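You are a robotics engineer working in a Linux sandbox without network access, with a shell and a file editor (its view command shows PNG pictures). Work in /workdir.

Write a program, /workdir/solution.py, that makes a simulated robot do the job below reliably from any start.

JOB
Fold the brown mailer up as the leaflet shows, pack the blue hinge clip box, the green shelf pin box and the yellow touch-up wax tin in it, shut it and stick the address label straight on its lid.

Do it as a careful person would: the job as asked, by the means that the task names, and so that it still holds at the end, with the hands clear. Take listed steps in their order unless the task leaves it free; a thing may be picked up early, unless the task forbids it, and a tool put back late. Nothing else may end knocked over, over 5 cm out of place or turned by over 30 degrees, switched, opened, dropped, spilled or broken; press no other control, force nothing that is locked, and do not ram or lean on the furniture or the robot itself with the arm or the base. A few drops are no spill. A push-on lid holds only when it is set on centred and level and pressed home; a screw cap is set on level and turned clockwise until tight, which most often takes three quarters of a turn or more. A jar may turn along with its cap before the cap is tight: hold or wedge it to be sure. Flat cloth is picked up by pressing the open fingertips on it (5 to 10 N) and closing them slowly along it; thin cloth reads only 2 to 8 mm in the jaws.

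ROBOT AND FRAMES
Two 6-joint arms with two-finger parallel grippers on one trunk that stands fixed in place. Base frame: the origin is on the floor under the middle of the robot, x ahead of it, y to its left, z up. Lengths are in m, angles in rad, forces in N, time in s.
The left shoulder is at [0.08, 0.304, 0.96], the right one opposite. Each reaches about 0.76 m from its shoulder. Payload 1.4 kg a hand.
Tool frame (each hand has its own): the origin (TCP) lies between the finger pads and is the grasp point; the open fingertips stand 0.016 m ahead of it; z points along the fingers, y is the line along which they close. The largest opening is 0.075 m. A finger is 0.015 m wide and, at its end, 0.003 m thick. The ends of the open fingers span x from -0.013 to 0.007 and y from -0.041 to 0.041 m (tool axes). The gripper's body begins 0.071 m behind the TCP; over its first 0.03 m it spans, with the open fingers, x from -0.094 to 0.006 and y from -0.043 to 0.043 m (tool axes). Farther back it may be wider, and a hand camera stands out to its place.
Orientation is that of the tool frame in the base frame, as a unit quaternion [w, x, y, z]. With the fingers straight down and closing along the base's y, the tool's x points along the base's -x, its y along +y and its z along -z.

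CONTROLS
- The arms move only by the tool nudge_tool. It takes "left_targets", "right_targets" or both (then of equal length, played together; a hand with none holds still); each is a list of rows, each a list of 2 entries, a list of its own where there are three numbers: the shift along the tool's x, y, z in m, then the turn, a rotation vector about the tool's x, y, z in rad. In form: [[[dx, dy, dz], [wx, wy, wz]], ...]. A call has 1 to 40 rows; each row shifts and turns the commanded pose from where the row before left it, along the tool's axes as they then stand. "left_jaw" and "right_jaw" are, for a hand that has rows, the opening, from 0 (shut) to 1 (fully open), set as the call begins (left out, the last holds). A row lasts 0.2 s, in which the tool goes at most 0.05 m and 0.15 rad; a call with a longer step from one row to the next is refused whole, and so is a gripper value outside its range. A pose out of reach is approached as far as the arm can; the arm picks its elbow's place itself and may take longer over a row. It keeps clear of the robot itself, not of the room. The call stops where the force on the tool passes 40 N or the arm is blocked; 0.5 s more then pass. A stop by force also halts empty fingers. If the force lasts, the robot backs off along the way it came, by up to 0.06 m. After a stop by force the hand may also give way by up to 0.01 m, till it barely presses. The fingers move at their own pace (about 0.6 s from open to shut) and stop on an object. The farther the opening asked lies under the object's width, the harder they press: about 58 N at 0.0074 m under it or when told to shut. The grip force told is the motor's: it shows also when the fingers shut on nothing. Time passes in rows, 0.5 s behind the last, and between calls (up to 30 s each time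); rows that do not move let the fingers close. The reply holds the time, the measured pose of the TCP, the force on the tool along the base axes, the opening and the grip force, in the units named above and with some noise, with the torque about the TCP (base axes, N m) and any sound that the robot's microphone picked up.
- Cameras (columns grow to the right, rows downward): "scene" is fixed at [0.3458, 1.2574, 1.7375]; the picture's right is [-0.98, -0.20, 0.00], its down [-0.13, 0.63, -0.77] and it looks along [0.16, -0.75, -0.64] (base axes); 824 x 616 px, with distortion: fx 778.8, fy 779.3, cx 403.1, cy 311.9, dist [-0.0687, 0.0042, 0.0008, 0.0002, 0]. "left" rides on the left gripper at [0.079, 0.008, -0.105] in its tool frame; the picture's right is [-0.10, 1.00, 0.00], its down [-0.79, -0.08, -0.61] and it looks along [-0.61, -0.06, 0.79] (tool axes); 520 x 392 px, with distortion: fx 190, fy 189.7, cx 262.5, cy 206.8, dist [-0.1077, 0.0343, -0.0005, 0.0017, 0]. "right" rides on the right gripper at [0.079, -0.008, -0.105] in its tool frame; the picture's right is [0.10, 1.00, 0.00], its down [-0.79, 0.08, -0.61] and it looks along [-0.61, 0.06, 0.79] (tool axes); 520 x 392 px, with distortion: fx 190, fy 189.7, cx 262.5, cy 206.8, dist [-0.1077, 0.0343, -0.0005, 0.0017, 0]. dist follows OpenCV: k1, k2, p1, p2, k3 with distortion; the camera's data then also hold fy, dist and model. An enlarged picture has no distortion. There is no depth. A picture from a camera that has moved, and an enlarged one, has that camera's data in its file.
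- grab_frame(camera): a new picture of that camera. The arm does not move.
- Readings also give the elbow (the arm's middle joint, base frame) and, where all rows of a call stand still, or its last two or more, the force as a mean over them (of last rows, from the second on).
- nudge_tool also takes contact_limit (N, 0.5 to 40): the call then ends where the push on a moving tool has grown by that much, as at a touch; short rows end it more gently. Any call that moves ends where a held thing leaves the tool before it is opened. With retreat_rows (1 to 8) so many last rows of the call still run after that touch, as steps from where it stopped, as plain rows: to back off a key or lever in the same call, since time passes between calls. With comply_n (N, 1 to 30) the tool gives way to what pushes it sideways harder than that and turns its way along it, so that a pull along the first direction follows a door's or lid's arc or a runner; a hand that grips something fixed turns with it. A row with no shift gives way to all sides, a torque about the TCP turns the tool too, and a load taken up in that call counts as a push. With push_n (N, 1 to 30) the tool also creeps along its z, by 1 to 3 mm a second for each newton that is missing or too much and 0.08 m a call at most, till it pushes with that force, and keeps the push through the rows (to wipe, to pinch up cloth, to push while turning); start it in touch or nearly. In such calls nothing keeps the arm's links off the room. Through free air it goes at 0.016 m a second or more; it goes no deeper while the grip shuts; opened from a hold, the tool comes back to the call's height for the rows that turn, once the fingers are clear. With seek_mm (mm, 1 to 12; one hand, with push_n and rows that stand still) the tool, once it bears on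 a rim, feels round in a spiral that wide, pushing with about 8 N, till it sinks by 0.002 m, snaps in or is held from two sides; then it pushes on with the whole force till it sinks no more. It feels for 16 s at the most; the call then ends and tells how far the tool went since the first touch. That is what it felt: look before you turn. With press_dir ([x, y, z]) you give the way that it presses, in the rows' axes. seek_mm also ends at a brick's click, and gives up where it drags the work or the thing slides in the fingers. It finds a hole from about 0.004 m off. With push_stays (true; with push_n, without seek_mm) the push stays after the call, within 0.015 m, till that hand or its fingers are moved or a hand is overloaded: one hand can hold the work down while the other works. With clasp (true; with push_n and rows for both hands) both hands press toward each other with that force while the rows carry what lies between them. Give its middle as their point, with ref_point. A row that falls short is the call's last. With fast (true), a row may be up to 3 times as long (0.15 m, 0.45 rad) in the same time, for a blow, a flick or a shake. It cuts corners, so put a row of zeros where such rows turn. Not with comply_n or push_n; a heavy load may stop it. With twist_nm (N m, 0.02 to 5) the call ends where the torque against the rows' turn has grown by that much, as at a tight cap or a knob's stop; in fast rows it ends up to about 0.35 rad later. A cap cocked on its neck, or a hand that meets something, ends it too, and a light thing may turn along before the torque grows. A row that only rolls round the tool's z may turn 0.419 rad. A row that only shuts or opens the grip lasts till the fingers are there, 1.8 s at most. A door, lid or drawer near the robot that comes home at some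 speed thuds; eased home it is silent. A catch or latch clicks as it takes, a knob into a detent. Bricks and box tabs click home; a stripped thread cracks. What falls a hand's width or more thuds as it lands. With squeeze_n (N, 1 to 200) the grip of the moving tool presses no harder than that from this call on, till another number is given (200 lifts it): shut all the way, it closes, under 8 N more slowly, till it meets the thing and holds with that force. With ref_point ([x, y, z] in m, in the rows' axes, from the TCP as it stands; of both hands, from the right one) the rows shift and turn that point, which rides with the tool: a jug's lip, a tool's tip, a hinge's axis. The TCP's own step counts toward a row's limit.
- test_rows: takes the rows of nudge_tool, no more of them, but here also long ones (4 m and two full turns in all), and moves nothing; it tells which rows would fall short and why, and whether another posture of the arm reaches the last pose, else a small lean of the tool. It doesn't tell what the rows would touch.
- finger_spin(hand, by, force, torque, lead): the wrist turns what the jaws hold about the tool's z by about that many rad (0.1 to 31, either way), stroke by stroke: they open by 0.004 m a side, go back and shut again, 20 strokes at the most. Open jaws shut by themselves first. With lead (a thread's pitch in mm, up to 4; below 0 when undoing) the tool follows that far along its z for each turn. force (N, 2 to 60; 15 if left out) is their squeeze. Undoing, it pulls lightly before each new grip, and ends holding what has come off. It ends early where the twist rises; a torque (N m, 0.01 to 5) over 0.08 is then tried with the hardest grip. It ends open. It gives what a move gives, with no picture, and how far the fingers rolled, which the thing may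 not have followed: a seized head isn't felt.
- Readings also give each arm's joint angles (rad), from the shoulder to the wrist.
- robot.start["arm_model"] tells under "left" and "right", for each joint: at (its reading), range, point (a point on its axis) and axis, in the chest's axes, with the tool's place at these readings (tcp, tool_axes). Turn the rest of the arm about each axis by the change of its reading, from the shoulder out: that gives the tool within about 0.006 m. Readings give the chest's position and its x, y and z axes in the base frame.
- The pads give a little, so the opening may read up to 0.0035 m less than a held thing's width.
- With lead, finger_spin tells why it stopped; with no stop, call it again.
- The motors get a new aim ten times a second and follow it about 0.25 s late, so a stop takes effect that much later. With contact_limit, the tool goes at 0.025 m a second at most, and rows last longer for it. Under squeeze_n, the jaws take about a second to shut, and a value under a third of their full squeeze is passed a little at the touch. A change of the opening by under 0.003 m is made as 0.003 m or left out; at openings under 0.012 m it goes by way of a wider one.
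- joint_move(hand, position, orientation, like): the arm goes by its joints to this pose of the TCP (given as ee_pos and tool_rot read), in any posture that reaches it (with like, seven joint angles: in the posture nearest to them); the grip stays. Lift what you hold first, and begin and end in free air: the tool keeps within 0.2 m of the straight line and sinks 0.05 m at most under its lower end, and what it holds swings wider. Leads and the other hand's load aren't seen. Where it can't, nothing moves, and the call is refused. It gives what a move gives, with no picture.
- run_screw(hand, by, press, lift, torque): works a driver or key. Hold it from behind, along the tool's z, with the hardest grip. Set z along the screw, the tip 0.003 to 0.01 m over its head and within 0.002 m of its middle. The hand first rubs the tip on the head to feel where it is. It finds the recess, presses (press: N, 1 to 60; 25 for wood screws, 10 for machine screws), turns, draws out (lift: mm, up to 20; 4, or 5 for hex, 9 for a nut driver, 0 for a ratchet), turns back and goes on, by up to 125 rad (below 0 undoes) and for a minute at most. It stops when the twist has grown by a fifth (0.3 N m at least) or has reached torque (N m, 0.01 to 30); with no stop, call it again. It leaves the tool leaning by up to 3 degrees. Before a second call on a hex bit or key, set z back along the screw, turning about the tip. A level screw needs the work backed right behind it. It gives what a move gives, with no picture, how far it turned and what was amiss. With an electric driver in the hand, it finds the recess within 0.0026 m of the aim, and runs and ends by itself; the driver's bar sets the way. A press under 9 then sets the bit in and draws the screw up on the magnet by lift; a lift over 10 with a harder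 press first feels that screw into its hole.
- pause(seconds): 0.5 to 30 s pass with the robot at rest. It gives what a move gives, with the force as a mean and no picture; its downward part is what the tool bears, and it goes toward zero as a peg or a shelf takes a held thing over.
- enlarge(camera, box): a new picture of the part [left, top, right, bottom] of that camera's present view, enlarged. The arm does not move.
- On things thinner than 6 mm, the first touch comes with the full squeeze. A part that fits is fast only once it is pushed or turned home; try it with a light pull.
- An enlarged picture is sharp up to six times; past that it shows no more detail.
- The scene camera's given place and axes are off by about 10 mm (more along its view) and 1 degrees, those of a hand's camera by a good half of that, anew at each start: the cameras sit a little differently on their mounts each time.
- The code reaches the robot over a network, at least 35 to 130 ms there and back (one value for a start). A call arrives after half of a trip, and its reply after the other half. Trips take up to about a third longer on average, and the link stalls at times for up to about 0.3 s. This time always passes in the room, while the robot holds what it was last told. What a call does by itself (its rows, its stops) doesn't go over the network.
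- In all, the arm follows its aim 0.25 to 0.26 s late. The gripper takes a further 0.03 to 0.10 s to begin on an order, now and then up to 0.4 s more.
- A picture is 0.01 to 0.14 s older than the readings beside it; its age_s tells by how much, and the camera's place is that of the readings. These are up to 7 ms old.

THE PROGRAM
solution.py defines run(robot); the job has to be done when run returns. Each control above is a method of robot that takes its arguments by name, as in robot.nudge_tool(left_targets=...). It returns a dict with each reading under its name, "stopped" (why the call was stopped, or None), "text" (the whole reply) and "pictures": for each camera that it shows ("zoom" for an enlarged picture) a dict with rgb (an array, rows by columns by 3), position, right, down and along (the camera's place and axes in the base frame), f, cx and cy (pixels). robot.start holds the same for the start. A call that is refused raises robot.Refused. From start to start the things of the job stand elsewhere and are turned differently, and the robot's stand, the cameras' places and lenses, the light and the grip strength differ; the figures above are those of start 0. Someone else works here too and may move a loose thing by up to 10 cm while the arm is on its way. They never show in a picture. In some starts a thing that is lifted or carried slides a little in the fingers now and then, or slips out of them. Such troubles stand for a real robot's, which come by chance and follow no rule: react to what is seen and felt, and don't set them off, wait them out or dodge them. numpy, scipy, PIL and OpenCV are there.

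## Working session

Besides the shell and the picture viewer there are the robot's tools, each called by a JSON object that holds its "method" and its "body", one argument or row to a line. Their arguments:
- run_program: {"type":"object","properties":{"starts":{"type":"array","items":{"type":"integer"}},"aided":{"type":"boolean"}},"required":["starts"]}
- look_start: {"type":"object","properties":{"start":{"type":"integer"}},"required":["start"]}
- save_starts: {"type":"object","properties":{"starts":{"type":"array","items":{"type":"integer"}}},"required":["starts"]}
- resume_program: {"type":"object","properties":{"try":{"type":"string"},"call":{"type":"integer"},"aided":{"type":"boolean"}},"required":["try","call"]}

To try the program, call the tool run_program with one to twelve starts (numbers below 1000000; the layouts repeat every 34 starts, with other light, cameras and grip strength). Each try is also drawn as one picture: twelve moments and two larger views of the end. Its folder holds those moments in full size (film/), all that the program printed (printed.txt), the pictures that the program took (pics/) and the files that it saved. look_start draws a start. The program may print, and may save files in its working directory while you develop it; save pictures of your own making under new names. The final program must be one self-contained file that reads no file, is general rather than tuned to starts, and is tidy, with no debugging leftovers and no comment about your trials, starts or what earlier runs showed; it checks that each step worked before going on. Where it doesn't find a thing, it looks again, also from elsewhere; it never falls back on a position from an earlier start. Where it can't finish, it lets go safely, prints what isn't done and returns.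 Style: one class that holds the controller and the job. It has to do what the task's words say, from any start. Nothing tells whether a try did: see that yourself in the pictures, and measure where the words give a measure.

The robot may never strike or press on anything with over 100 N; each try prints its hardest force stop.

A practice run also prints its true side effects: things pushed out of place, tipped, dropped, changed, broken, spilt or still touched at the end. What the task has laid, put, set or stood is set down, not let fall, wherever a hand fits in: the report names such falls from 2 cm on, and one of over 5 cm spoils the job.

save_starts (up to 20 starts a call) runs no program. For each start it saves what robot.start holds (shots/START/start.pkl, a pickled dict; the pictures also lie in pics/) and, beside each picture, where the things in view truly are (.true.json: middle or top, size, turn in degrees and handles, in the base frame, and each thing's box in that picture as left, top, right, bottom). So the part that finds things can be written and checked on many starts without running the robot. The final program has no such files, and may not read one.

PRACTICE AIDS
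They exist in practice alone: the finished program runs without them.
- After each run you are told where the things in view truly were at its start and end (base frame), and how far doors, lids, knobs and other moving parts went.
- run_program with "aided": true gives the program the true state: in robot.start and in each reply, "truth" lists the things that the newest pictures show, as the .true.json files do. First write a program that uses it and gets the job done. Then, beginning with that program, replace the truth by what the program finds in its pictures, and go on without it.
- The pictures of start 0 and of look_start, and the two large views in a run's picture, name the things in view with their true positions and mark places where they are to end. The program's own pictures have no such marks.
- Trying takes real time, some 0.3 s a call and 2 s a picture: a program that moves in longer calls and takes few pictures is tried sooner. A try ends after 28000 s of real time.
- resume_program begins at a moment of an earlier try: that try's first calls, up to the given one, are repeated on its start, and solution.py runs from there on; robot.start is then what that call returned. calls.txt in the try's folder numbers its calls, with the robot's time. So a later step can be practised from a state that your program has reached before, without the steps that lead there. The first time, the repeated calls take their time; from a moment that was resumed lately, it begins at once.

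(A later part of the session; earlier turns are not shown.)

{"method": "run_program", "body": {
  "starts": [2,7,12,18,19,22,24,26,29,31],
  "aided": true
}}

```text
start 2: the program ran to its end; ended at 52 s after 38 calls; force stops 0; side effects: sp label is still touched; picture: runs/094_start2/film.png
truly, at the start (base frame, m): brown mailer middle [0.44, 0.025, 0.741], turned -105.0 degrees; blue hinge clip box middle [0.376, 0.5, 0.749], turned -57.0 degrees; brown mailer inside top [0.444, 0.024, 0.743], turned -105.0 degrees; green shelf pin box middle [0.312, 0.257, 0.748], turned 71.0 degrees; yellow touch-up wax tin middle [0.381, 0.376, 0.748], turned -171.0 degrees; address label middle [0.475, -0.23, 0.815], turned -59.0 degrees; brown mailer left front ear middle [0.391, 0.162, 0.741], turned to -0.0 degrees (shut 90.0, open 0.0); brown mailer left wall top middle [0.482, 0.18, 0.741], turned to 0.0 degrees (shut 90.0, open 0.0); brown mailer left inner wall middle [0.491, 0.211, 0.741], turned to 0.0 degrees (shut 90.0, open 0.0); brown mailer left outer wall middle [0.474, 0.148, 0.741], turned to -0.0 degrees (shut 90.0, open 0.0); brown mailer front wall middle [0.358, 0.047, 0.741], turned to 0.0 degrees (shut 90.0, open 0.0); brown mailer right inner wall middle [0.39, -0.162, 0.741], turned to 0.0 degrees (shut 90.0, open 0.0); label feeder middle [0.512, -0.208, 0.777], turned -59.0 degrees; brown mailer left back ear middle [0.552, 0.118, 0.741], turned to 0.0 degrees (shut 90.0, open 0.0); brown mailer right wall top middle [0.398, -0.131, 0.741], turned to 0.0 degrees (shut 90.0, open 0.0); brown mailer right front ear middle [0.328, -0.069, 0.741], turned to -0.0 degrees (shut 90.0, open 0.0)
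truly, at the end (base frame, m): brown mailer middle [0.44, 0.025, 0.741], turned -105.0 degrees; blue hinge clip box middle [0.376, 0.5, 0.749], turned -57.0 degrees; brown mailer inside top [0.444, 0.024, 0.743], turned -105.0 degrees; green shelf pin box middle [0.312, 0.257, 0.748], turned 71.0 degrees; yellow touch-up wax tin middle [0.381, 0.376, 0.748], turned -171.0 degrees; address label middle [0.465, -0.235, 0.904], turned -60.0 degrees; label feeder middle [0.512, -0.208, 0.777], turned -59.0 degrees; brown mailer right inner wall middle [0.39, -0.162, 0.741], turned to 0.0 degrees (shut 90.0, open 0.0); brown mailer right wall top middle [0.398, -0.131, 0.741], turned to 0.0 degrees (shut 90.0, open 0.0); leaflet middle [0.693, 0.364, 0.873], turned -77.0 degrees; brown mailer left inner wall middle [0.491, 0.211, 0.741], turned to 0.0 degrees (shut 90.0, open 0.0); brown mailer right back ear middle [0.49, -0.112, 0.741], turned to 0.0 degrees (shut 90.0, open 0.0); brown mailer right outer wall middle [0.407, -0.099, 0.741], turned to -0.0 degrees (shut 90.0, open 0.0); brown mailer left wall top middle [0.482, 0.18, 0.741], turned to 0.0 degrees (shut 90.0, open 0.0); brown mailer right lid wing middle [0.575, -0.124, 0.741], turned to 0.0 degrees (shut 90.0, open 0.0); brown mailer left outer wall middle [0.474, 0.148, 0.741], turned to -0.0 degrees (shut 90.0, open 0.0)
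truly, parts that move: brown mailer left front ear turns from 90 (shut) to 0 (open) degrees: -0 at the start, -0 to -0 on the way, -0 at the end; brown mailer left wall top turns from 90 (shut) to 0 (open) degrees: 0 at the start, 0 to 0 on the way, 0 at the end; brown mailer left inner wall turns from 90 (shut) to 0 (open) degrees: 0 at the start, 0 to 0 on the way, 0 at the end; brown mailer left outer wall turns from 90 (shut) to 0 (open) degrees: -0 at the start, -0 to -0 on the way, -0 at the end; brown mailer front wall turns from 90 (shut) to 0 (open) degrees: 0 at the start, 0 to 0 on the way, 0 at the end; brown mailer right inner wall turns from 90 (shut) to 0 (open) degrees: 0 at the start, 0 to 0 on the way, 0 at the end; brown mailer left back ear turns from 90 (shut) to 0 (open) degrees: 0 at the start, 0 to 0 on the way, 0 at the end; brown mailer right wall top turns from 90 (shut) to 0 (open) degrees: 0 at the start, 0 to 0 on the way, 0 at the end
ok 38

start 7: the program ran to its end; ended at 60 s after 42 calls; force stops 0; side effects: sp label is still touched; picture: runs/094_start7/film.png
truly, at the start (base frame, m): brown mailer middle [0.38, 0.152, 0.741], turned -106.0 degrees; blue hinge clip box middle [0.466, 0.436, 0.749], turned 83.0 degrees; brown mailer inside top [0.384, 0.151, 0.743], turned -106.0 degrees; green shelf pin box middle [0.556, 0.32, 0.748], turned -125.0 degrees; yellow touch-up wax tin middle [0.434, 0.551, 0.748], turned 126.0 degrees; address label middle [0.401, -0.24, 0.815], turned -56.0 degrees; brown mailer right inner wall middle [0.325, -0.033, 0.741], turned to 0.0 degrees (shut 90.0, open 0.0); brown mailer right wall top middle [0.335, -0.002, 0.741], turned to 0.0 degrees (shut 90.0,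 open 0.0); brown mailer right front ear middle [0.266, 0.061, 0.741], turned to -0.0 degrees (shut 90.0, open 0.0); brown mailer right outer wall middle [0.344, 0.029, 0.741], turned to -0.0 degrees (shut 90.0, open 0.0); brown mailer right back ear middle [0.427, 0.014, 0.741], turned to 0.0 degrees (shut 90.0, open 0.0); brown mailer front wall middle [0.299, 0.176, 0.741], turned to 0.0 degrees (shut 90.0, open 0.0); label feeder middle [0.437, -0.216, 0.777], turned -56.0 degrees; brown mailer back wall middle [0.462, 0.128, 0.741], turned to -0.0 degrees (shut 90.0, open 0.0); brown mailer right lid wing middle [0.511, 0.0, 0.741], turned to 0.0 degrees (shut 90.0, open 0.0); brown mailer lid middle [0.542, 0.104, 0.741], turned to -0.0 degrees (shut 90.0, open 0.0)
truly, at the end (base frame, m): brown mailer middle [0.38, 0.152, 0.741], turned -106.0 degrees; blue hinge clip box middle [0.466, 0.436, 0.749], turned 83.0 degrees; brown mailer inside top [0.384, 0.151, 0.743], turned -106.0 degrees; green shelf pin box middle [0.556, 0.32, 0.748], turned -125.0 degrees; yellow touch-up wax tin middle [0.434, 0.551, 0.748], turned 126.0 degrees; address label middle [0.384, -0.24, 0.907], turned -55.0 degrees; label feeder middle [0.437, -0.216, 0.777], turned -56.0 degrees; brown mailer left inner wall middle [0.435, 0.337, 0.741], turned to 0.0 degrees (shut 90.0, open 0.0); brown mailer left wall top middle [0.426, 0.306, 0.741], turned to 0.0 degrees (shut 90.0, open 0.0); brown mailer left outer wall middle [0.416, 0.275, 0.741], turned to -0.0 degrees (shut 90.0, open 0.0); brown mailer left front ear middle [0.334, 0.29, 0.741], turned to -0.0 degrees (shut 90.0, open 0.0); brown mailer right inner wall middle [0.325, -0.033, 0.741], turned to 0.0 degrees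 (shut 90.0, open 0.0); brown mailer left back ear middle [0.494, 0.243, 0.741], turned to 0.0 degrees (shut 90.0, open 0.0); brown mailer right wall top middle [0.335, -0.002, 0.741], turned to 0.0 degrees (shut 90.0, open 0.0); brown mailer right back ear middle [0.427, 0.014, 0.741], turned to 0.0 degrees (shut 90.0, open 0.0); brown mailer right outer wall middle [0.344, 0.029, 0.741], turned to -0.0 degrees (shut 90.0, open 0.0)
truly, parts that move: brown mailer right inner wall turns from 90 (shut) to 0 (open) degrees: 0 at the start, 0 to 0 on the way, 0 at the end; brown mailer right wall top turns from 90 (shut) to 0 (open) degrees: 0 at the start, 0 to 0 on the way, 0 at the end; brown mailer right front ear turns from 90 (shut) to 0 (open) degrees: -0 at the start, -0 to -0 on the way, -0 at the end; brown mailer right outer wall turns from 90 (shut) to 0 (open) degrees: -0 at the start, -0 to -0 on the way, -0 at the end; brown mailer right back ear turns from 90 (shut) to 0 (open) degrees: 0 at the start, 0 to 0 on the way, 0 at the end; brown mailer front wall turns from 90 (shut) to 0 (open) degrees: 0 at the start, 0 to 0 on the way, 0 at the end; brown mailer back wall turns from 90 (shut) to 0 (open) degrees: -0 at the start, -0 to -0 on the way, -0 at the end; brown mailer right lid wing turns from 90 (shut) to 0 (open) degrees: 0 at the start, 0 to 0 on the way, 0 at the end
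ok 42

start 12: the program ran to its end; ended at 56 s after 38 calls; force stops 0; side effects: sp label is still touched; picture: runs/094_start12/film.png
truly, at the start (base frame, m): brown mailer middle [0.423, 0.019, 0.741], turned -101.0 degrees; blue hinge clip box middle [0.485, 0.284, 0.749], turned 0.0 degrees; brown mailer inside top [0.427, 0.019, 0.743], turned -101.0 degrees; green shelf pin box middle [0.593, 0.292, 0.748], turned -86.0 degrees; yellow touch-up wax tin middle [0.307, 0.27, 0.748], turned 59.0 degrees; address label middle [0.356, -0.33, 0.815], turned -72.0 degrees; brown mailer right front ear middle [0.319, -0.083, 0.741], turned to -0.0 degrees (shut 90.0, open 0.0); brown mailer left front ear middle [0.363, 0.152, 0.741], turned to -0.0 degrees (shut 90.0, open 0.0); brown mailer front wall middle [0.34, 0.035, 0.741], turned to 0.0 degrees (shut 90.0, open 0.0); brown mailer right outer wall middle [0.4, -0.106, 0.741], turned to -0.0 degrees (shut 90.0, open 0.0); brown mailer right wall top middle [0.394, -0.139, 0.741], turned to 0.0 degrees (shut 90.0, open 0.0); brown mailer left inner wall middle [0.459, 0.209, 0.741], turned to 0.0 degrees (shut 90.0, open 0.0); brown mailer left wall top middle [0.453, 0.178, 0.741], turned to 0.0 degrees (shut 90.0, open 0.0); brown mailer right inner wall middle [0.388, -0.17, 0.741], turned to 0.0 degrees (shut 90.0, open 0.0); brown mailer left outer wall middle [0.447, 0.145, 0.741], turned to -0.0 degrees (shut 90.0, open 0.0); brown mailer right back ear middle [0.484, -0.113, 0.741], turned to 0.0 degrees (shut 90.0, open 0.0)
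truly, at the end (base frame, m): brown mailer middle [0.423, 0.019, 0.741], turned -101.0 degrees; blue hinge clip box middle [0.485, 0.284, 0.749], turned 0.0 degrees; brown mailer inside top [0.427, 0.019, 0.743], turned -101.0 degrees; green shelf pin box middle [0.593, 0.292, 0.748], turned -86.0 degrees; yellow touch-up wax tin middle [0.307, 0.27, 0.748], turned 59.0 degrees; address label middle [0.342, -0.326, 0.905], turned -71.0 degrees; label feeder middle [0.397, -0.317, 0.777], turned -72.0 degrees; brown mailer left inner wall middle [0.459, 0.209, 0.741], turned to 0.0 degrees (shut 90.0, open 0.0); brown mailer left wall top middle [0.453, 0.178, 0.741], turned to 0.0 degrees (shut 90.0, open 0.0); brown mailer right inner wall middle [0.388, -0.17, 0.741], turned to 0.0 degrees (shut 90.0, open 0.0); brown mailer left outer wall middle [0.447, 0.145, 0.741], turned to -0.0 degrees (shut 90.0, open 0.0); brown mailer left front ear middle [0.363, 0.152, 0.741], turned to -0.0 degrees (shut 90.0, open 0.0); brown mailer right wall top middle [0.394, -0.139, 0.741], turned to 0.0 degrees (shut 90.0, open 0.0); brown mailer left back ear middle [0.527, 0.121, 0.741], turned to 0.0 degrees (shut 90.0, open 0.0); brown mailer right outer wall middle [0.4, -0.106, 0.741], turned to -0.0 degrees (shut 90.0, open 0.0); brown mailer right front ear middle [0.319, -0.083, 0.741], turned to -0.0 degrees (shut 90.0, open 0.0)
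truly, parts that move: brown mailer right front ear turns from 90 (shut) to 0 (open) degrees: -0 at the start, -0 to -0 on the way, -0 at the end; brown mailer left front ear turns from 90 (shut) to 0 (open) degrees: -0 at the start, -0 to -0 on the way, -0 at the end; brown mailer front wall turns from 90 (shut) to 0 (open) degrees: 0 at the start, 0 to 0 on the way, 0 at the end; brown mailer right outer wall turns from 90 (shut) to 0 (open) degrees: -0 at the start, -0 to -0 on the way, -0 at the end; brown mailer right wall top turns from 90 (shut) to 0 (open) degrees: 0 at the start, 0 to 0 on the way, 0 at the end; brown mailer left inner wall turns from 90 (shut) to 0 (open) degrees: 0 at the start, 0 to 0 on the way, 0 at the end; brown mailer left wall top turns from 90 (shut) to 0 (open) degrees: 0 at the start, 0 to 0 on the way, 0 at the end; brown mailer right inner wall turns from 90 (shut) to 0 (open) degrees: 0 at the start, 0 to 0 on the way, 0 at the end
ok 38

start 18: the program ran to its end; ended at 55 s after 39 calls; force stops 0; side effects: sp label is still touched; picture: runs/094_start18/film.png
truly, at the start (base frame, m): brown mailer middle [0.453, 0.106, 0.741], turned -80.0 degrees; blue hinge clip box middle [0.531, 0.438, 0.749], turned 72.0 degrees; brown mailer inside top [0.457, 0.107, 0.743], turned -80.0 degrees; green shelf pin box middle [0.641, 0.383, 0.748], turned 76.0 degrees; yellow touch-up wax tin middle [0.679, 0.478, 0.748], turned -63.0 degrees; address label middle [0.511, -0.23, 0.815], turned -55.0 degrees; brown mailer right front ear middle [0.392, -0.026, 0.741], turned to -0.0 degrees (shut 90.0, open 0.0); brown mailer left front ear middle [0.349, 0.208, 0.741], turned to -0.0 degrees (shut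 90.0, open 0.0); brown mailer front wall middle [0.369, 0.091, 0.741], turned to 0.0 degrees (shut 90.0, open 0.0); brown mailer left wall top middle [0.424, 0.264, 0.741], turned to 0.0 degrees (shut 90.0, open 0.0); brown mailer left inner wall middle [0.418, 0.296, 0.741], turned to 0.0 degrees (shut 90.0, open 0.0); brown mailer left outer wall middle [0.43, 0.232, 0.741], turned to -0.0 degrees (shut 90.0, open 0.0); brown mailer right outer wall middle [0.475, -0.02, 0.741], turned to -0.0 degrees (shut 90.0, open 0.0); brown mailer right wall top middle [0.481, -0.052, 0.741], turned to 0.0 degrees (shut 90.0, open 0.0); brown mailer right inner wall middle [0.487, -0.084, 0.741], turned to 0.0 degrees (shut 90.0, open 0.0); brown mailer left back ear middle [0.514, 0.238, 0.741], turned to 0.0 degrees (shut 90.0, open 0.0)
truly, at the end (base frame, m): brown mailer middle [0.453, 0.106, 0.741], turned -80.0 degrees; blue hinge clip box middle [0.531, 0.438, 0.749], turned 72.0 degrees; brown mailer inside top [0.457, 0.107, 0.743], turned -80.0 degrees; green shelf pin box middle [0.641, 0.383, 0.748], turned 76.0 degrees; yellow touch-up wax tin middle [0.679, 0.478, 0.748], turned -63.0 degrees; address label middle [0.498, -0.233, 0.905], turned -55.0 degrees; label feeder middle [0.546, -0.205, 0.777], turned -55.0 degrees; brown mailer left inner wall middle [0.418, 0.296, 0.741], turned to 0.0 degrees (shut 90.0, open 0.0); brown mailer right inner wall middle [0.487, -0.084, 0.741], turned to 0.0 degrees (shut 90.0, open 0.0); brown mailer left wall top middle [0.424, 0.264, 0.741], turned to 0.0 degrees (shut 90.0, open 0.0); brown mailer right wall top middle [0.481, -0.052, 0.741], turned to 0.0 degrees (shut 90.0, open 0.0); brown mailer left outer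 wall middle [0.43, 0.232, 0.741], turned to -0.0 degrees (shut 90.0, open 0.0); brown mailer left front ear middle [0.349, 0.208, 0.741], turned to -0.0 degrees (shut 90.0, open 0.0); brown mailer right outer wall middle [0.475, -0.02, 0.741], turned to -0.0 degrees (shut 90.0, open 0.0); brown mailer left back ear middle [0.514, 0.238, 0.741], turned to 0.0 degrees (shut 90.0, open 0.0); brown mailer right front ear middle [0.392, -0.026, 0.741], turned to -0.0 degrees (shut 90.0, open 0.0)
truly, parts that move: brown mailer right front ear turns from 90 (shut) to 0 (open) degrees: -0 at the start, -0 to -0 on the way, -0 at the end; brown mailer left front ear turns from 90 (shut) to 0 (open) degrees: -0 at the start, -0 to -0 on the way, -0 at the end; brown mailer front wall turns from 90 (shut) to 0 (open) degrees: 0 at the start, 0 to 0 on the way, 0 at the end; brown mailer left wall top turns from 90 (shut) to 0 (open) degrees: 0 at the start, 0 to 0 on the way, 0 at the end; brown mailer left inner wall turns from 90 (shut) to 0 (open) degrees: 0 at the start, 0 to 0 on the way, 0 at the end; brown mailer left outer wall turns from 90 (shut) to 0 (open) degrees: -0 at the start, -0 to -0 on the way, -0 at the end; brown mailer right outer wall turns from 90 (shut) to 0 (open) degrees: -0 at the start, -0 to -0 on the way, -0 at the end; brown mailer right wall top turns from 90 (shut) to 0 (open) degrees: 0 at the start, 0 to 0 on the way, 0 at the end
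ok 39

start 19: the program ran to its end; ended at 55 s after 37 calls; force stops 0; side effects: sp label is still touched; picture: runs/094_start19/film.png
truly, at the start (base frame, m): brown mailer middle [0.402, 0.119, 0.741], turned -117.0 degrees; blue hinge clip box middle [0.386, 0.524, 0.749], turned 51.0 degrees; brown mailer inside top [0.405, 0.117, 0.743], turned -117.0 degrees; green shelf pin box middle [0.397, 0.388, 0.748], turned 127.0 degrees; yellow touch-up wax tin middle [0.554, 0.484, 0.748], turned 42.0 degrees; address label middle [0.332, -0.193, 0.815], turned -128.0 degrees; brown mailer right front ear middle [0.273, 0.051, 0.741], turned to -0.0 degrees (shut 90.0, open 0.0); brown mailer right wall top middle [0.328, -0.024, 0.741], turned to 0.0 degrees (shut 90.0, open 0.0); brown mailer right outer wall middle [0.343, 0.005, 0.741], turned to -0.0 degrees (shut 90.0, open 0.0); brown mailer right inner wall middle [0.313, -0.053, 0.741], turned to 0.0 degrees (shut 90.0, open 0.0); brown mailer front wall middle [0.326, 0.158, 0.741], turned to 0.0 degrees (shut 90.0, open 0.0); brown mailer right back ear middle [0.421, -0.025, 0.741], turned to 0.0 degrees (shut 90.0, open 0.0); brown mailer back wall middle [0.477, 0.08, 0.741], turned to -0.0 degrees (shut 90.0, open 0.0); brown mailer left front ear middle [0.382, 0.264, 0.741], turned to -0.0 degrees (shut 90.0, open 0.0); label feeder middle [0.366, -0.219, 0.777], turned -128.0 degrees; brown mailer right lid wing middle [0.502, -0.055, 0.741], turned to 0.0 degrees (shut 90.0, open 0.0)
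truly, at the end (base frame, m): brown mailer middle [0.402, 0.119, 0.741], turned -117.0 degrees; blue hinge clip box middle [0.386, 0.524, 0.749], turned 51.0 degrees; brown mailer inside top [0.405, 0.117, 0.743], turned -117.0 degrees; green shelf pin box middle [0.397, 0.388, 0.748], turned 127.0 degrees; yellow touch-up wax tin middle [0.554, 0.484, 0.748], turned 42.0 degrees; address label middle [0.319, -0.184, 0.904], turned -128.0 degrees; label feeder middle [0.366, -0.219, 0.777], turned -128.0 degrees; brown mailer right inner wall middle [0.313, -0.053, 0.741], turned to 0.0 degrees (shut 90.0, open 0.0); brown mailer right wall top middle [0.328, -0.024, 0.741], turned to 0.0 degrees (shut 90.0, open 0.0); brown mailer left inner wall middle [0.49, 0.291, 0.741], turned to 0.0 degrees (shut 90.0, open 0.0); brown mailer right outer wall middle [0.343, 0.005, 0.741], turned to -0.0 degrees (shut 90.0, open 0.0); brown mailer left wall top middle [0.475, 0.262, 0.741], turned to 0.0 degrees (shut 90.0, open 0.0); brown mailer right back ear middle [0.421, -0.025, 0.741], turned to 0.0 degrees (shut 90.0, open 0.0); brown mailer left front ear middle [0.382, 0.264, 0.741], turned to -0.0 degrees (shut 90.0, open 0.0); brown mailer left outer wall middle [0.46, 0.233, 0.741], turned to -0.0 degrees (shut 90.0, open 0.0); brown mailer right front ear middle [0.273, 0.051, 0.741], turned to -0.0 degrees (shut 90.0, open 0.0)
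truly, parts that move: brown mailer right front ear turns from 90 (shut) to 0 (open) degrees: -0 at the start, -0 to -0 on the way, -0 at the end; brown mailer right wall top turns from 90 (shut) to 0 (open) degrees: 0 at the start, 0 to 0 on the way, 0 at the end; brown mailer right outer wall turns from 90 (shut) to 0 (open) degrees: -0 at the start, -0 to -0 on the way, -0 at the end; brown mailer right inner wall turns from 90 (shut) to 0 (open) degrees: 0 at the start, 0 to 0 on the way, 0 at the end; brown mailer front wall turns from 90 (shut) to 0 (open) degrees: 0 at the start, 0 to 0 on the way, 0 at the end; brown mailer right back ear turns from 90 (shut) to 0 (open) degrees: 0 at the start, 0 to 0 on the way, 0 at the end; brown mailer back wall turns from 90 (shut) to 0 (open) degrees: -0 at the start, -0 to -0 on the way, -0 at the end; brown mailer left front ear turns from 90 (shut) to 0 (open) degrees: -0 at the start, -0 to -0 on the way, -0 at the end
ok 37

start 22: the program ran to its end; ended at 53 s after 37 calls; force stops 0; side effects: sp label is still touched; picture: runs/094_start22/film.png
truly, at the start (base frame, m): brown mailer middle [0.444, 0.111, 0.741], turned -75.0 degrees; blue hinge clip box middle [0.458, 0.461, 0.749], turned -98.0 degrees; brown mailer inside top [0.448, 0.112, 0.743], turned -75.0 degrees; green shelf pin box middle [0.574, 0.35, 0.748], turned -172.0 degrees; yellow touch-up wax tin middle [0.518, 0.571, 0.748], turned 34.0 degrees; address label middle [0.372, -0.203, 0.815], turned -114.0 degrees; brown mailer right front ear middle [0.393, -0.026, 0.741], turned to -0.0 degrees (shut 90.0, open 0.0); brown mailer front wall middle [0.362, 0.089, 0.741], turned to 0.0 degrees (shut 90.0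, open 0.0); brown mailer right outer wall middle [0.476, -0.013, 0.741], turned to -0.0 degrees (shut 90.0, open 0.0); brown mailer left front ear middle [0.333, 0.205, 0.741], turned to -0.0 degrees (shut 90.0, open 0.0); brown mailer right wall top middle [0.484, -0.045, 0.741], turned to 0.0 degrees (shut 90.0, open 0.0); brown mailer right inner wall middle [0.493, -0.076, 0.741], turned to 0.0 degrees (shut 90.0, open 0.0); label feeder middle [0.412, -0.221, 0.777], turned -114.0 degrees; brown mailer left outer wall middle [0.411, 0.234, 0.741], turned to -0.0 degrees (shut 90.0, open 0.0); brown mailer right back ear middle [0.555, 0.016, 0.741], turned to 0.0 degrees (shut 90.0, open 0.0); brown mailer back wall middle [0.526, 0.132, 0.741], turned to -0.0 degrees (shut 90.0, open 0.0)
truly, at the end (base frame, m): brown mailer middle [0.444, 0.111, 0.741], turned -75.0 degrees; blue hinge clip box middle [0.458, 0.461, 0.749], turned -98.0 degrees; brown mailer inside top [0.448, 0.112, 0.743], turned -75.0 degrees; green shelf pin box middle [0.574, 0.35, 0.748], turned -172.0 degrees; yellow touch-up wax tin middle [0.518, 0.571, 0.748], turned 34.0 degrees; address label middle [0.363, -0.204, 0.906], turned -114.0 degrees; label feeder middle [0.412, -0.221, 0.777], turned -114.0 degrees; brown mailer left inner wall middle [0.395, 0.297, 0.741], turned to 0.0 degrees (shut 90.0, open 0.0); brown mailer right front ear middle [0.393, -0.026, 0.741], turned to -0.0 degrees (shut 90.0, open 0.0); brown mailer left wall top middle [0.403, 0.266, 0.741], turned to 0.0 degrees (shut 90.0, open 0.0); brown mailer right inner wall middle [0.493, -0.076, 0.741], turned to 0.0 degrees (shut 90.0, open 0.0); brown mailer left outer wall middle [0.411, 0.234, 0.741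], turned to -0.0 degrees (shut 90.0, open 0.0); brown mailer right wall top middle [0.484, -0.045, 0.741], turned to 0.0 degrees (shut 90.0, open 0.0); brown mailer left front ear middle [0.333, 0.205, 0.741], turned to -0.0 degrees (shut 90.0, open 0.0); brown mailer right outer wall middle [0.476, -0.013, 0.741], turned to -0.0 degrees (shut 90.0, open 0.0); brown mailer left back ear middle [0.494, 0.247, 0.741], turned to 0.0 degrees (shut 90.0, open 0.0)
truly, parts that move: brown mailer right front ear turns from 90 (shut) to 0 (open) degrees: -0 at the start, -0 to -0 on the way, -0 at the end; brown mailer front wall turns from 90 (shut) to 0 (open) degrees: 0 at the start, 0 to 0 on the way, 0 at the end; brown mailer right outer wall turns from 90 (shut) to 0 (open) degrees: -0 at the start, -0 to -0 on the way, -0 at the end; brown mailer left front ear turns from 90 (shut) to 0 (open) degrees: -0 at the start, -0 to -0 on the way, -0 at the end; brown mailer right wall top turns from 90 (shut) to 0 (open) degrees: 0 at the start, 0 to 0 on the way, 0 at the end; brown mailer right inner wall turns from 90 (shut) to 0 (open) degrees: 0 at the start, 0 to 0 on the way, 0 at the end; brown mailer left outer wall turns from 90 (shut) to 0 (open) degrees: -0 at the start, -0 to -0 on the way, -0 at the end; brown mailer right back ear turns from 90 (shut) to 0 (open) degrees: 0 at the start, 0 to 0 on the way, 0 at the end
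ok 37

start 24: the program ran to its end; ended at 123 s after 79 calls; force stops 0; side effects: sp label is still touched; picture: runs/094_start24/film.png
truly, at the start (base frame, m): brown mailer middle [0.443, 0.005, 0.741], turned -82.0 degrees; blue hinge clip box middle [0.383, 0.284, 0.749], turned -169.0 degrees; brown mailer inside top [0.447, 0.006, 0.743], turned -82.0 degrees; green shelf pin box middle [0.466, 0.402, 0.748], turned -51.0 degrees; yellow touch-up wax tin middle [0.595, 0.241, 0.748], turned -149.0 degrees; address label middle [0.505, -0.356, 0.815], turned -82.0 degrees; brown mailer right front ear middle [0.377, -0.125, 0.741], turned to -0.0 degrees (shut 90.0, open 0.0); brown mailer front wall middle [0.359, -0.007, 0.741], turned to 0.0 degrees (shut 90.0, open 0.0); brown mailer right outer wall middle [0.461, -0.122, 0.741], turned to -0.0 degrees (shut 90.0, open 0.0); brown mailer right wall top middle [0.465, -0.154, 0.741], turned to 0.0 degrees (shut 90.0, open 0.0); brown mailer left inner wall middle [0.416, 0.196, 0.741], turned to 0.0 degrees (shut 90.0, open 0.0); brown mailer right inner wall middle [0.47, -0.186, 0.741], turned to 0.0 degrees (shut 90.0, open 0.0); brown mailer left wall top middle [0.42, 0.164, 0.741], turned to 0.0 degrees (shut 90.0, open 0.0); brown mailer left front ear middle [0.343, 0.111, 0.741], turned to -0.0 degrees (shut 90.0, open 0.0); brown mailer left outer wall middle [0.425, 0.132, 0.741], turned to -0.0 degrees (shut 90.0, open 0.0); brown mailer right back ear middle [0.542, -0.101, 0.741], turned to 0.0 degrees (shut 90.0, open 0.0)
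truly, at the end (base frame, m): brown mailer middle [0.443, 0.005, 0.741], turned -82.0 degrees; blue hinge clip box middle [0.383, 0.284, 0.749], turned -169.0 degrees; brown mailer inside top [0.447, 0.006, 0.743], turned -82.0 degrees; green shelf pin box middle [0.466, 0.402, 0.748], turned -51.0 degrees; yellow touch-up wax tin middle [0.595, 0.241, 0.748], turned -149.0 degrees; address label middle [0.482, -0.348, 0.915], turned -80.0 degrees; label feeder middle [0.547, -0.35, 0.777], turned -82.0 degrees; brown mailer left inner wall middle [0.416, 0.196, 0.741], turned to 0.0 degrees (shut 90.0, open 0.0); brown mailer left wall top middle [0.42, 0.164, 0.741], turned to 0.0 degrees (shut 90.0, open 0.0); brown mailer right inner wall middle [0.47, -0.186, 0.741], turned to 0.0 degrees (shut 90.0, open 0.0); brown mailer left outer wall middle [0.425, 0.132, 0.741], turned to -0.0 degrees (shut 90.0, open 0.0); brown mailer right wall top middle [0.465, -0.154, 0.741], turned to 0.0 degrees (shut 90.0, open 0.0); brown mailer left front ear middle [0.343, 0.111, 0.741], turned to -0.0 degrees (shut 90.0, open 0.0); brown mailer left back ear middle [0.509, 0.135, 0.741], turned to 0.0 degrees (shut 90.0, open 0.0); brown mailer right outer wall middle [0.461, -0.122, 0.741], turned to -0.0 degrees (shut 90.0, open 0.0); brown mailer right front ear middle [0.377, -0.125, 0.741], turned to -0.0 degrees (shut 90.0, open 0.0)
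truly, parts that move: brown mailer right front ear turns from 90 (shut) to 0 (open) degrees: -0 at the start, -0 to -0 on the way, -0 at the end; brown mailer front wall turns from 90 (shut) to 0 (open) degrees: 0 at the start, 0 to 0 on the way, 0 at the end; brown mailer right outer wall turns from 90 (shut) to 0 (open) degrees: -0 at the start, -0 to -0 on the way, -0 at the end; brown mailer right wall top turns from 90 (shut) to 0 (open) degrees: 0 at the start, 0 to 0 on the way, 0 at the end; brown mailer left inner wall turns from 90 (shut) to 0 (open) degrees: 0 at the start, 0 to 0 on the way, 0 at the end; brown mailer right inner wall turns from 90 (shut) to 0 (open) degrees: 0 at the start, 0 to 0 on the way, 0 at the end; brown mailer left wall top turns from 90 (shut) to 0 (open) degrees: 0 at the start, 0 to 0 on the way, 0 at the end; brown mailer left front ear turns from 90 (shut) to 0 (open) degrees: -0 at the start, -0 to -0 on the way, -0 at the end
ok 79

start 26: the program ran to its end; ended at 56 s after 38 calls; force stops 0; side effects: sp label is still touched; picture: runs/094_start26/film.png
truly, at the start (base frame, m): brown mailer middle [0.457, 0.189, 0.741], turned -105.0 degrees; blue hinge clip box middle [0.485, 0.461, 0.749], turned 78.0 degrees; brown mailer inside top [0.461, 0.188, 0.743], turned -105.0 degrees; green shelf pin box middle [0.631, 0.352, 0.748], turned -111.0 degrees; yellow touch-up wax tin middle [0.574, 0.478, 0.748], turned 36.0 degrees; address label middle [0.634, -0.223, 0.815], turned -94.0 degrees; brown mailer right front ear middle [0.346, 0.095, 0.741], turned to -0.0 degrees (shut 90.0, open 0.0); brown mailer right inner wall middle [0.409, 0.002, 0.741], turned to 0.0 degrees (shut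 90.0, open 0.0); brown mailer right wall top middle [0.417, 0.034, 0.741], turned to 0.0 degrees (shut 90.0, open 0.0); brown mailer right outer wall middle [0.425, 0.065, 0.741], turned to -0.0 degrees (shut 90.0, open 0.0); brown mailer left front ear middle [0.406, 0.326, 0.741], turned to -0.0 degrees (shut 90.0, open 0.0); brown mailer front wall middle [0.375, 0.211, 0.741], turned to 0.0 degrees (shut 90.0, open 0.0); brown mailer left outer wall middle [0.49, 0.313, 0.741], turned to -0.0 degrees (shut 90.0, open 0.0); brown mailer right back ear middle [0.508, 0.053, 0.741], turned to 0.0 degrees (shut 90.0, open 0.0); brown mailer left wall top middle [0.498, 0.345, 0.741], turned to 0.0 degrees (shut 90.0, open 0.0); brown mailer left inner wall middle [0.506, 0.376, 0.741], turned to 0.0 degrees (shut 90.0, open 0.0)
truly, at the end (base frame, m): brown mailer middle [0.457, 0.189, 0.741], turned -105.0 degrees; blue hinge clip box middle [0.485, 0.461, 0.749], turned 78.0 degrees; brown mailer inside top [0.461, 0.188, 0.743], turned -105.0 degrees; green shelf pin box middle [0.631, 0.352, 0.748], turned -111.0 degrees; yellow touch-up wax tin middle [0.574, 0.478, 0.748], turned 36.0 degrees; address label middle [0.626, -0.225, 0.904], turned -94.0 degrees; label feeder middle [0.677, -0.226, 0.777], turned -94.0 degrees; brown mailer left inner wall middle [0.506, 0.376, 0.741], turned to 0.0 degrees (shut 90.0, open 0.0); brown mailer left wall top middle [0.498, 0.345, 0.741], turned to 0.0 degrees (shut 90.0, open 0.0); brown mailer left outer wall middle [0.49, 0.313, 0.741], turned to -0.0 degrees (shut 90.0, open 0.0); brown mailer left front ear middle [0.406, 0.326, 0.741], turned to -0.0 degrees (shut 90.0, open 0.0); brown mailer left back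 ear middle [0.568, 0.284, 0.741], turned to 0.0 degrees (shut 90.0, open 0.0); brown mailer right lid wing middle [0.594, 0.041, 0.741], turned to 0.0 degrees (shut 90.0, open 0.0); brown mailer right back ear middle [0.508, 0.053, 0.741], turned to 0.0 degrees (shut 90.0, open 0.0); brown mailer right inner wall middle [0.409, 0.002, 0.741], turned to 0.0 degrees (shut 90.0, open 0.0); brown mailer left lid wing middle [0.648, 0.252, 0.741], turned to 0.0 degrees (shut 90.0, open 0.0)
truly, parts that move: brown mailer right front ear turns from 90 (shut) to 0 (open) degrees: -0 at the start, -0 to -0 on the way, -0 at the end; brown mailer right inner wall turns from 90 (shut) to 0 (open) degrees: 0 at the start, 0 to 0 on the way, 0 at the end; brown mailer right wall top turns from 90 (shut) to 0 (open) degrees: 0 at the start, 0 to 0 on the way, 0 at the end; brown mailer right outer wall turns from 90 (shut) to 0 (open) degrees: -0 at the start, -0 to -0 on the way, -0 at the end; brown mailer left front ear turns from 90 (shut) to 0 (open) degrees: -0 at the start, -0 to -0 on the way, -0 at the end; brown mailer front wall turns from 90 (shut) to 0 (open) degrees: 0 at the start, 0 to 0 on the way, 0 at the end; brown mailer left outer wall turns from 90 (shut) to 0 (open) degrees: -0 at the start, -0 to -0 on the way, -0 at the end; brown mailer right back ear turns from 90 (shut) to 0 (open) degrees: 0 at the start, 0 to 0 on the way, 0 at the end
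ok 38

start 29: the program ran to its end; ended at 52 s after 37 calls; force stops 0; side effects: sp label is still touched; picture: runs/094_start29/film.png
truly, at the start (base frame, m): brown mailer middle [0.465, 0.016, 0.741], turned -99.0 degrees; blue hinge clip box middle [0.428, 0.357, 0.749], turned -170.0 degrees; brown mailer inside top [0.469, 0.015, 0.743], turned -99.0 degrees; green shelf pin box middle [0.651, 0.292, 0.748], turned 142.0 degrees; yellow touch-up wax tin middle [0.533, 0.382, 0.748], turned 103.0 degrees; address label middle [0.515, -0.344, 0.815], turned -60.0 degrees; brown mailer right front ear middle [0.365, -0.09, 0.741], turned to -0.0 degrees (shut 90.0, open 0.0); brown mailer front wall middle [0.381, 0.029, 0.741], turned to 0.0 degrees (shut 90.0, open 0.0); brown mailer right outer wall middle [0.446, -0.11, 0.741], turned to -0.0 degrees (shut 90.0, open 0.0); brown mailer right wall top middle [0.441, -0.143, 0.741], turned to 0.0 degrees (shut 90.0, open 0.0); brown mailer right inner wall middle [0.436, -0.175, 0.741], turned to 0.0 degrees (shut 90.0, open 0.0); brown mailer left front ear middle [0.4, 0.147, 0.741], turned to -0.0 degrees (shut 90.0, open 0.0); brown mailer left inner wall middle [0.494, 0.207, 0.741], turned to 0.0 degrees (shut 90.0, open 0.0); brown mailer left wall top middle [0.489, 0.175, 0.741], turned to 0.0 degrees (shut 90.0, open 0.0); brown mailer left outer wall middle [0.484, 0.143, 0.741], turned to -0.0 degrees (shut 90.0, open 0.0); brown mailer right back ear middle [0.53, -0.114, 0.741], turned to 0.0 degrees (shut 90.0, open 0.0)
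truly, at the end (base frame, m): brown mailer middle [0.465, 0.016, 0.741], turned -99.0 degrees; blue hinge clip box middle [0.428, 0.357, 0.749], turned -170.0 degrees; brown mailer inside top [0.469, 0.015, 0.743], turned -99.0 degrees; green shelf pin box middle [0.651, 0.292, 0.748], turned 142.0 degrees; yellow touch-up wax tin middle [0.533, 0.382, 0.748], turned 103.0 degrees; address label middle [0.505, -0.345, 0.901], turned -60.0 degrees; label feeder middle [0.552, -0.322, 0.777], turned -60.0 degrees; brown mailer left inner wall middle [0.494, 0.207, 0.741], turned to 0.0 degrees (shut 90.0, open 0.0); brown mailer left wall top middle [0.489, 0.175, 0.741], turned to 0.0 degrees (shut 90.0, open 0.0); brown mailer right inner wall middle [0.436, -0.175, 0.741], turned to 0.0 degrees (shut 90.0, open 0.0); brown mailer left outer wall middle [0.484, 0.143, 0.741], turned to -0.0 degrees (shut 90.0, open 0.0); brown mailer left front ear middle [0.4, 0.147, 0.741], turned to -0.0 degrees (shut 90.0, open 0.0); brown mailer right wall top middle [0.441, -0.143, 0.741], turned to 0.0 degrees (shut 90.0, open 0.0); brown mailer left back ear middle [0.566, 0.122, 0.741], turned to 0.0 degrees (shut 90.0, open 0.0); brown mailer right outer wall middle [0.446, -0.11, 0.741], turned to -0.0 degrees (shut 90.0, open 0.0); brown mailer right back ear middle [0.53, -0.114, 0.741], turned to 0.0 degrees (shut 90.0, open 0.0)
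truly, parts that move: brown mailer right front ear turns from 90 (shut) to 0 (open) degrees: -0 at the start, -0 to -0 on the way, -0 at the end; brown mailer front wall turns from 90 (shut) to 0 (open) degrees: 0 at the start, 0 to 0 on the way, 0 at the end; brown mailer right outer wall turns from 90 (shut) to 0 (open) degrees: -0 at the start, -0 to -0 on the way, -0 at the end; brown mailer right wall top turns from 90 (shut) to 0 (open) degrees: 0 at the start, 0 to 0 on the way, 0 at the end; brown mailer right inner wall turns from 90 (shut) to 0 (open) degrees: 0 at the start, 0 to 0 on the way, 0 at the end; brown mailer left front ear turns from 90 (shut) to 0 (open) degrees: -0 at the start, -0 to -0 on the way, -0 at the end; brown mailer left inner wall turns from 90 (shut) to 0 (open) degrees: 0 at the start, 0 to 0 on the way, 0 at the end; brown mailer left wall top turns from 90 (shut) to 0 (open) degrees: 0 at the start, 0 to 0 on the way, 0 at the end
ok 37

start 31: the program ran to its end; ended at 54 s after 38 calls; force stops 0; side effects: sp label is still touched; picture: runs/094_start31/film.png
truly, at the start (base frame, m): brown mailer middle [0.483, 0.141, 0.741], turned -88.0 degrees; blue hinge clip box middle [0.429, 0.468, 0.749], turned 103.0 degrees; brown mailer inside top [0.487, 0.141, 0.743], turned -88.0 degrees; green shelf pin box middle [0.543, 0.506, 0.748], turned -175.0 degrees; yellow touch-up wax tin middle [0.662, 0.352, 0.748], turned 97.0 degrees; address label middle [0.485, -0.26, 0.815], turned -56.0 degrees; brown mailer right front ear middle [0.404, 0.018, 0.741], turned to -0.0 degrees (shut 90.0, open 0.0); brown mailer front wall middle [0.398, 0.137, 0.741], turned to 0.0 degrees (shut 90.0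, open 0.0); brown mailer right outer wall middle [0.488, 0.013, 0.741], turned to -0.0 degrees (shut 90.0, open 0.0); brown mailer right wall top middle [0.489, -0.02, 0.741], turned to 0.0 degrees (shut 90.0, open 0.0); brown mailer right inner wall middle [0.49, -0.052, 0.741], turned to 0.0 degrees (shut 90.0, open 0.0); brown mailer left front ear middle [0.395, 0.257, 0.741], turned to -0.0 degrees (shut 90.0, open 0.0); brown mailer right back ear middle [0.571, 0.024, 0.741], turned to 0.0 degrees (shut 90.0, open 0.0); brown mailer back wall middle [0.568, 0.144, 0.741], turned to -0.0 degrees (shut 90.0, open 0.0); brown mailer left outer wall middle [0.478, 0.268, 0.741], turned to -0.0 degrees (shut 90.0, open 0.0); label feeder middle [0.521, -0.236, 0.777], turned -56.0 degrees
truly, at the end (base frame, m): brown mailer middle [0.483, 0.141, 0.741], turned -88.0 degrees; blue hinge clip box middle [0.429, 0.468, 0.749], turned 103.0 degrees; brown mailer inside top [0.487, 0.141, 0.743], turned -88.0 degrees; green shelf pin box middle [0.543, 0.506, 0.748], turned -175.0 degrees; yellow touch-up wax tin middle [0.662, 0.352, 0.748], turned 97.0 degrees; address label middle [0.473, -0.262, 0.905], turned -57.0 degrees; label feeder middle [0.521, -0.236, 0.777], turned -56.0 degrees; brown mailer left inner wall middle [0.476, 0.334, 0.741], turned to 0.0 degrees (shut 90.0, open 0.0); brown mailer left wall top middle [0.477, 0.301, 0.741], turned to 0.0 degrees (shut 90.0, open 0.0); brown mailer left outer wall middle [0.478, 0.268, 0.741], turned to -0.0 degrees (shut 90.0, open 0.0); brown mailer left front ear middle [0.395, 0.257, 0.741], turned to -0.0 degrees (shut 90.0, open 0.0); brown mailer right inner wall middle [0.49, -0.052, 0.741], turned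 to 0.0 degrees (shut 90.0, open 0.0); brown mailer left back ear middle [0.562, 0.263, 0.741], turned to 0.0 degrees (shut 90.0, open 0.0); brown mailer right wall top middle [0.489, -0.02, 0.741], turned to 0.0 degrees (shut 90.0, open 0.0); brown mailer left lid wing middle [0.648, 0.255, 0.741], turned to 0.0 degrees (shut 90.0, open 0.0); brown mailer right outer wall middle [0.488, 0.013, 0.741], turned to -0.0 degrees (shut 90.0, open 0.0)
truly, parts that move: brown mailer right front ear turns from 90 (shut) to 0 (open) degrees: -0 at the start, -0 to -0 on the way, -0 at the end; brown mailer front wall turns from 90 (shut) to 0 (open) degrees: 0 at the start, 0 to 0 on the way, 0 at the end; brown mailer right outer wall turns from 90 (shut) to 0 (open) degrees: -0 at the start, -0 to -0 on the way, -0 at the end; brown mailer right wall top turns from 90 (shut) to 0 (open) degrees: 0 at the start, 0 to 0 on the way, 0 at the end; brown mailer right inner wall turns from 90 (shut) to 0 (open) degrees: 0 at the start, 0 to 0 on the way, 0 at the end; brown mailer left front ear turns from 90 (shut) to 0 (open) degrees: -0 at the start, -0 to -0 on the way, -0 at the end; brown mailer right back ear turns from 90 (shut) to 0 (open) degrees: 0 at the start, 0 to 0 on the way, 0 at the end; brown mailer back wall turns from 90 (shut) to 0 (open) degrees: -0 at the start, -0 to -0 on the way, -0 at the end
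ok 38
```

```bash
cd /workdir && for s in 2 7 12 18 19 22 26 29 31; do grep -E "grip|around|shut|left |RESULT|!!" runs/094_start$s/log.txt | sed -E 's/dbox.*//; s/tip\[[^]]*\]//' | tr '\n' '|' | cut -c1-330; echo; done; cat runs/094_start24/log.txt | cut -c1-200
```

```text
grip (-1, 0, 50)| 34 around r  err[0 -2 -1] F[-1 0 -0] f5  | 35 shut 0.0003 r  err[1 0 9] F[-6 5 -7] f10  | 38 left 0.03 0.00 0.0003   |RESULT 0 0.0007644025391150381 [-4 -1 47] 44 True|

   IK 24 left [0.012 0.048] [-0.45 0.67 1.03 1.54 1.21 -1.23]|grip (-1, 0, 50)| 38 around r  err[-1 5 3] F[0 -0 2] f4  | 39 shut 0.0004 r  err[-3 8 10] F[0 0 0] f5  | 42 left 0.00 0.02 0.0004   |RESULT 0 0.003716557751757411 [-5 10 55] 44 True|

grip (-1, 0, 50)| 34 around r  err[1 0 -1] F[0 -1 0] f2  | 35 shut 0.0 r  err[1 7 9] F[-0 1 -3] f5  | 38 left 0.00 0.00 0.0   |RESULT 0 0.00422671492815973 [-3 2 48] 44 True|

grip (-1, 0, 50)| 35 around r  err[3 2 3] F[-0 0 0] f4  | 36 shut 0.0003 r  err[2 5 8] F[-0 1 -2] f4  | 39 left 0.01 0.00 0.0003   |RESULT 0 0.004039035919809524 [-1 -14 30] 44 True|

grip (1, 20, 35)| 33 around r  err[3 -1 -2] F[-1 -0 1] f5  | 34 shut 0.0004 r  err[1 5 8] F[-0 -1 -1] f5  | 37 left 0.14 0.34 0.0004   |RESULT 0 0.00042763211802404784 [-6 -6 44] 58 True|

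grip (1, 0, 50)| 33 around r  err[-0 -2 -1] F[1 1 -1] f3  | 34 shut 0.0004 r  err[-2 4 8] F[1 1 -2] f3  | 37 left 0.00 0.33 0.0004   |RESULT 0 -0.004291900822658705 [-1 -3 45] 45 True|

grip (1, 0, 50)| 34 around r  err[-1 0 1] F[-0 0 -0] f5  | 35 shut 0.0004 r  err[-6 8 14] F[-0 1 -1] f3  | 38 left 0.00 0.00 0.0004   |RESULT 0 -0.004607720091168948 [-15 1 49] 44 True|

grip (-1, 0, 50)| 33 around r  err[1 -1 -0] F[-0 0 -1] f4  | 34 shut 0.0004 r  err[1 1 9] F[-2 2 -4] f7  | 37 left 0.00 0.00 0.0004   |RESULT 0 0.0013500236784453803 [-5 7 58] 44 True|

grip (-1, 0, 50)| 34 around r  err[-2 2 2] F[1 -1 2] f4  | 35 shut 0.0003 r  err[-1 3 7] F[-1 1 -1] f3  | 38 left 0.00 0.00 0.0003   |RESULT 0 0.0005068429343758257 [-0 11 58] 44 True|

 26 label 0.92 [494 -354 815] -82   dbox[4 14 -0]
grip (1, 0, 50)
 30 label 0.50 [-0 -8 0] 0   dbox[4 14 -0]
30 label err [4 18 0] 0
 38 around r tip[373 -1 97] err[8 19 20] F[-2 -4 5] f3  dbox[4 14 -0]
 39 shut 0.0 r tip[376 7 108] err[10 27 31] F[-3 -9 6] f2  dbox[4 14 -0]
 42 left 0.52 0.91 0.0   dbox[4 14 -0]
RESULT 0 None [3 54 123] 0 True
 45 label 0.95 [494 -354 815] -83   dbox[4 14 -0]
grip (1, 0, 50)
 49 label 0.49 [-0 -7 0] 1   dbox[4 14 -0]
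49 label err [4 17 0] 0
 56 around r tip[366 -20 73] err[0 -1 -4] F[-1 -4 4] f1  dbox[4 14 -0]
 57 shut 0.0 r tip[366 -18 74] err[0 1 -3] F[-2 -5 5] f1  dbox[4 14 -0]
 60 left 0.56 0.91 0.0   dbox[4 14 -0]
RESULT 1 None [3 55 124] 0 True
 63 label 0.94 [494 -354 815] -82   dbox[4 14 -0]
grip (1, 0, 50)
 67 label 0.51 [-0 -8 0] -0   dbox[4 14 -0]
67 label err [4 18 0] 0
 75 around r tip[371 -4 97] err[6 16 20] F[-0 0 1] f3  dbox[4 14 -0]
 76 shut 0.0003 r tip[372 0 103] err[7 21 26] F[-1 -1 1] f1  dbox[4 14 -0]
 79 left 0.00 0.00 0.0003   dbox[4 14 -0]
RESULT 2 0.006570866558548046 [-9 -9 43] 44 True
```

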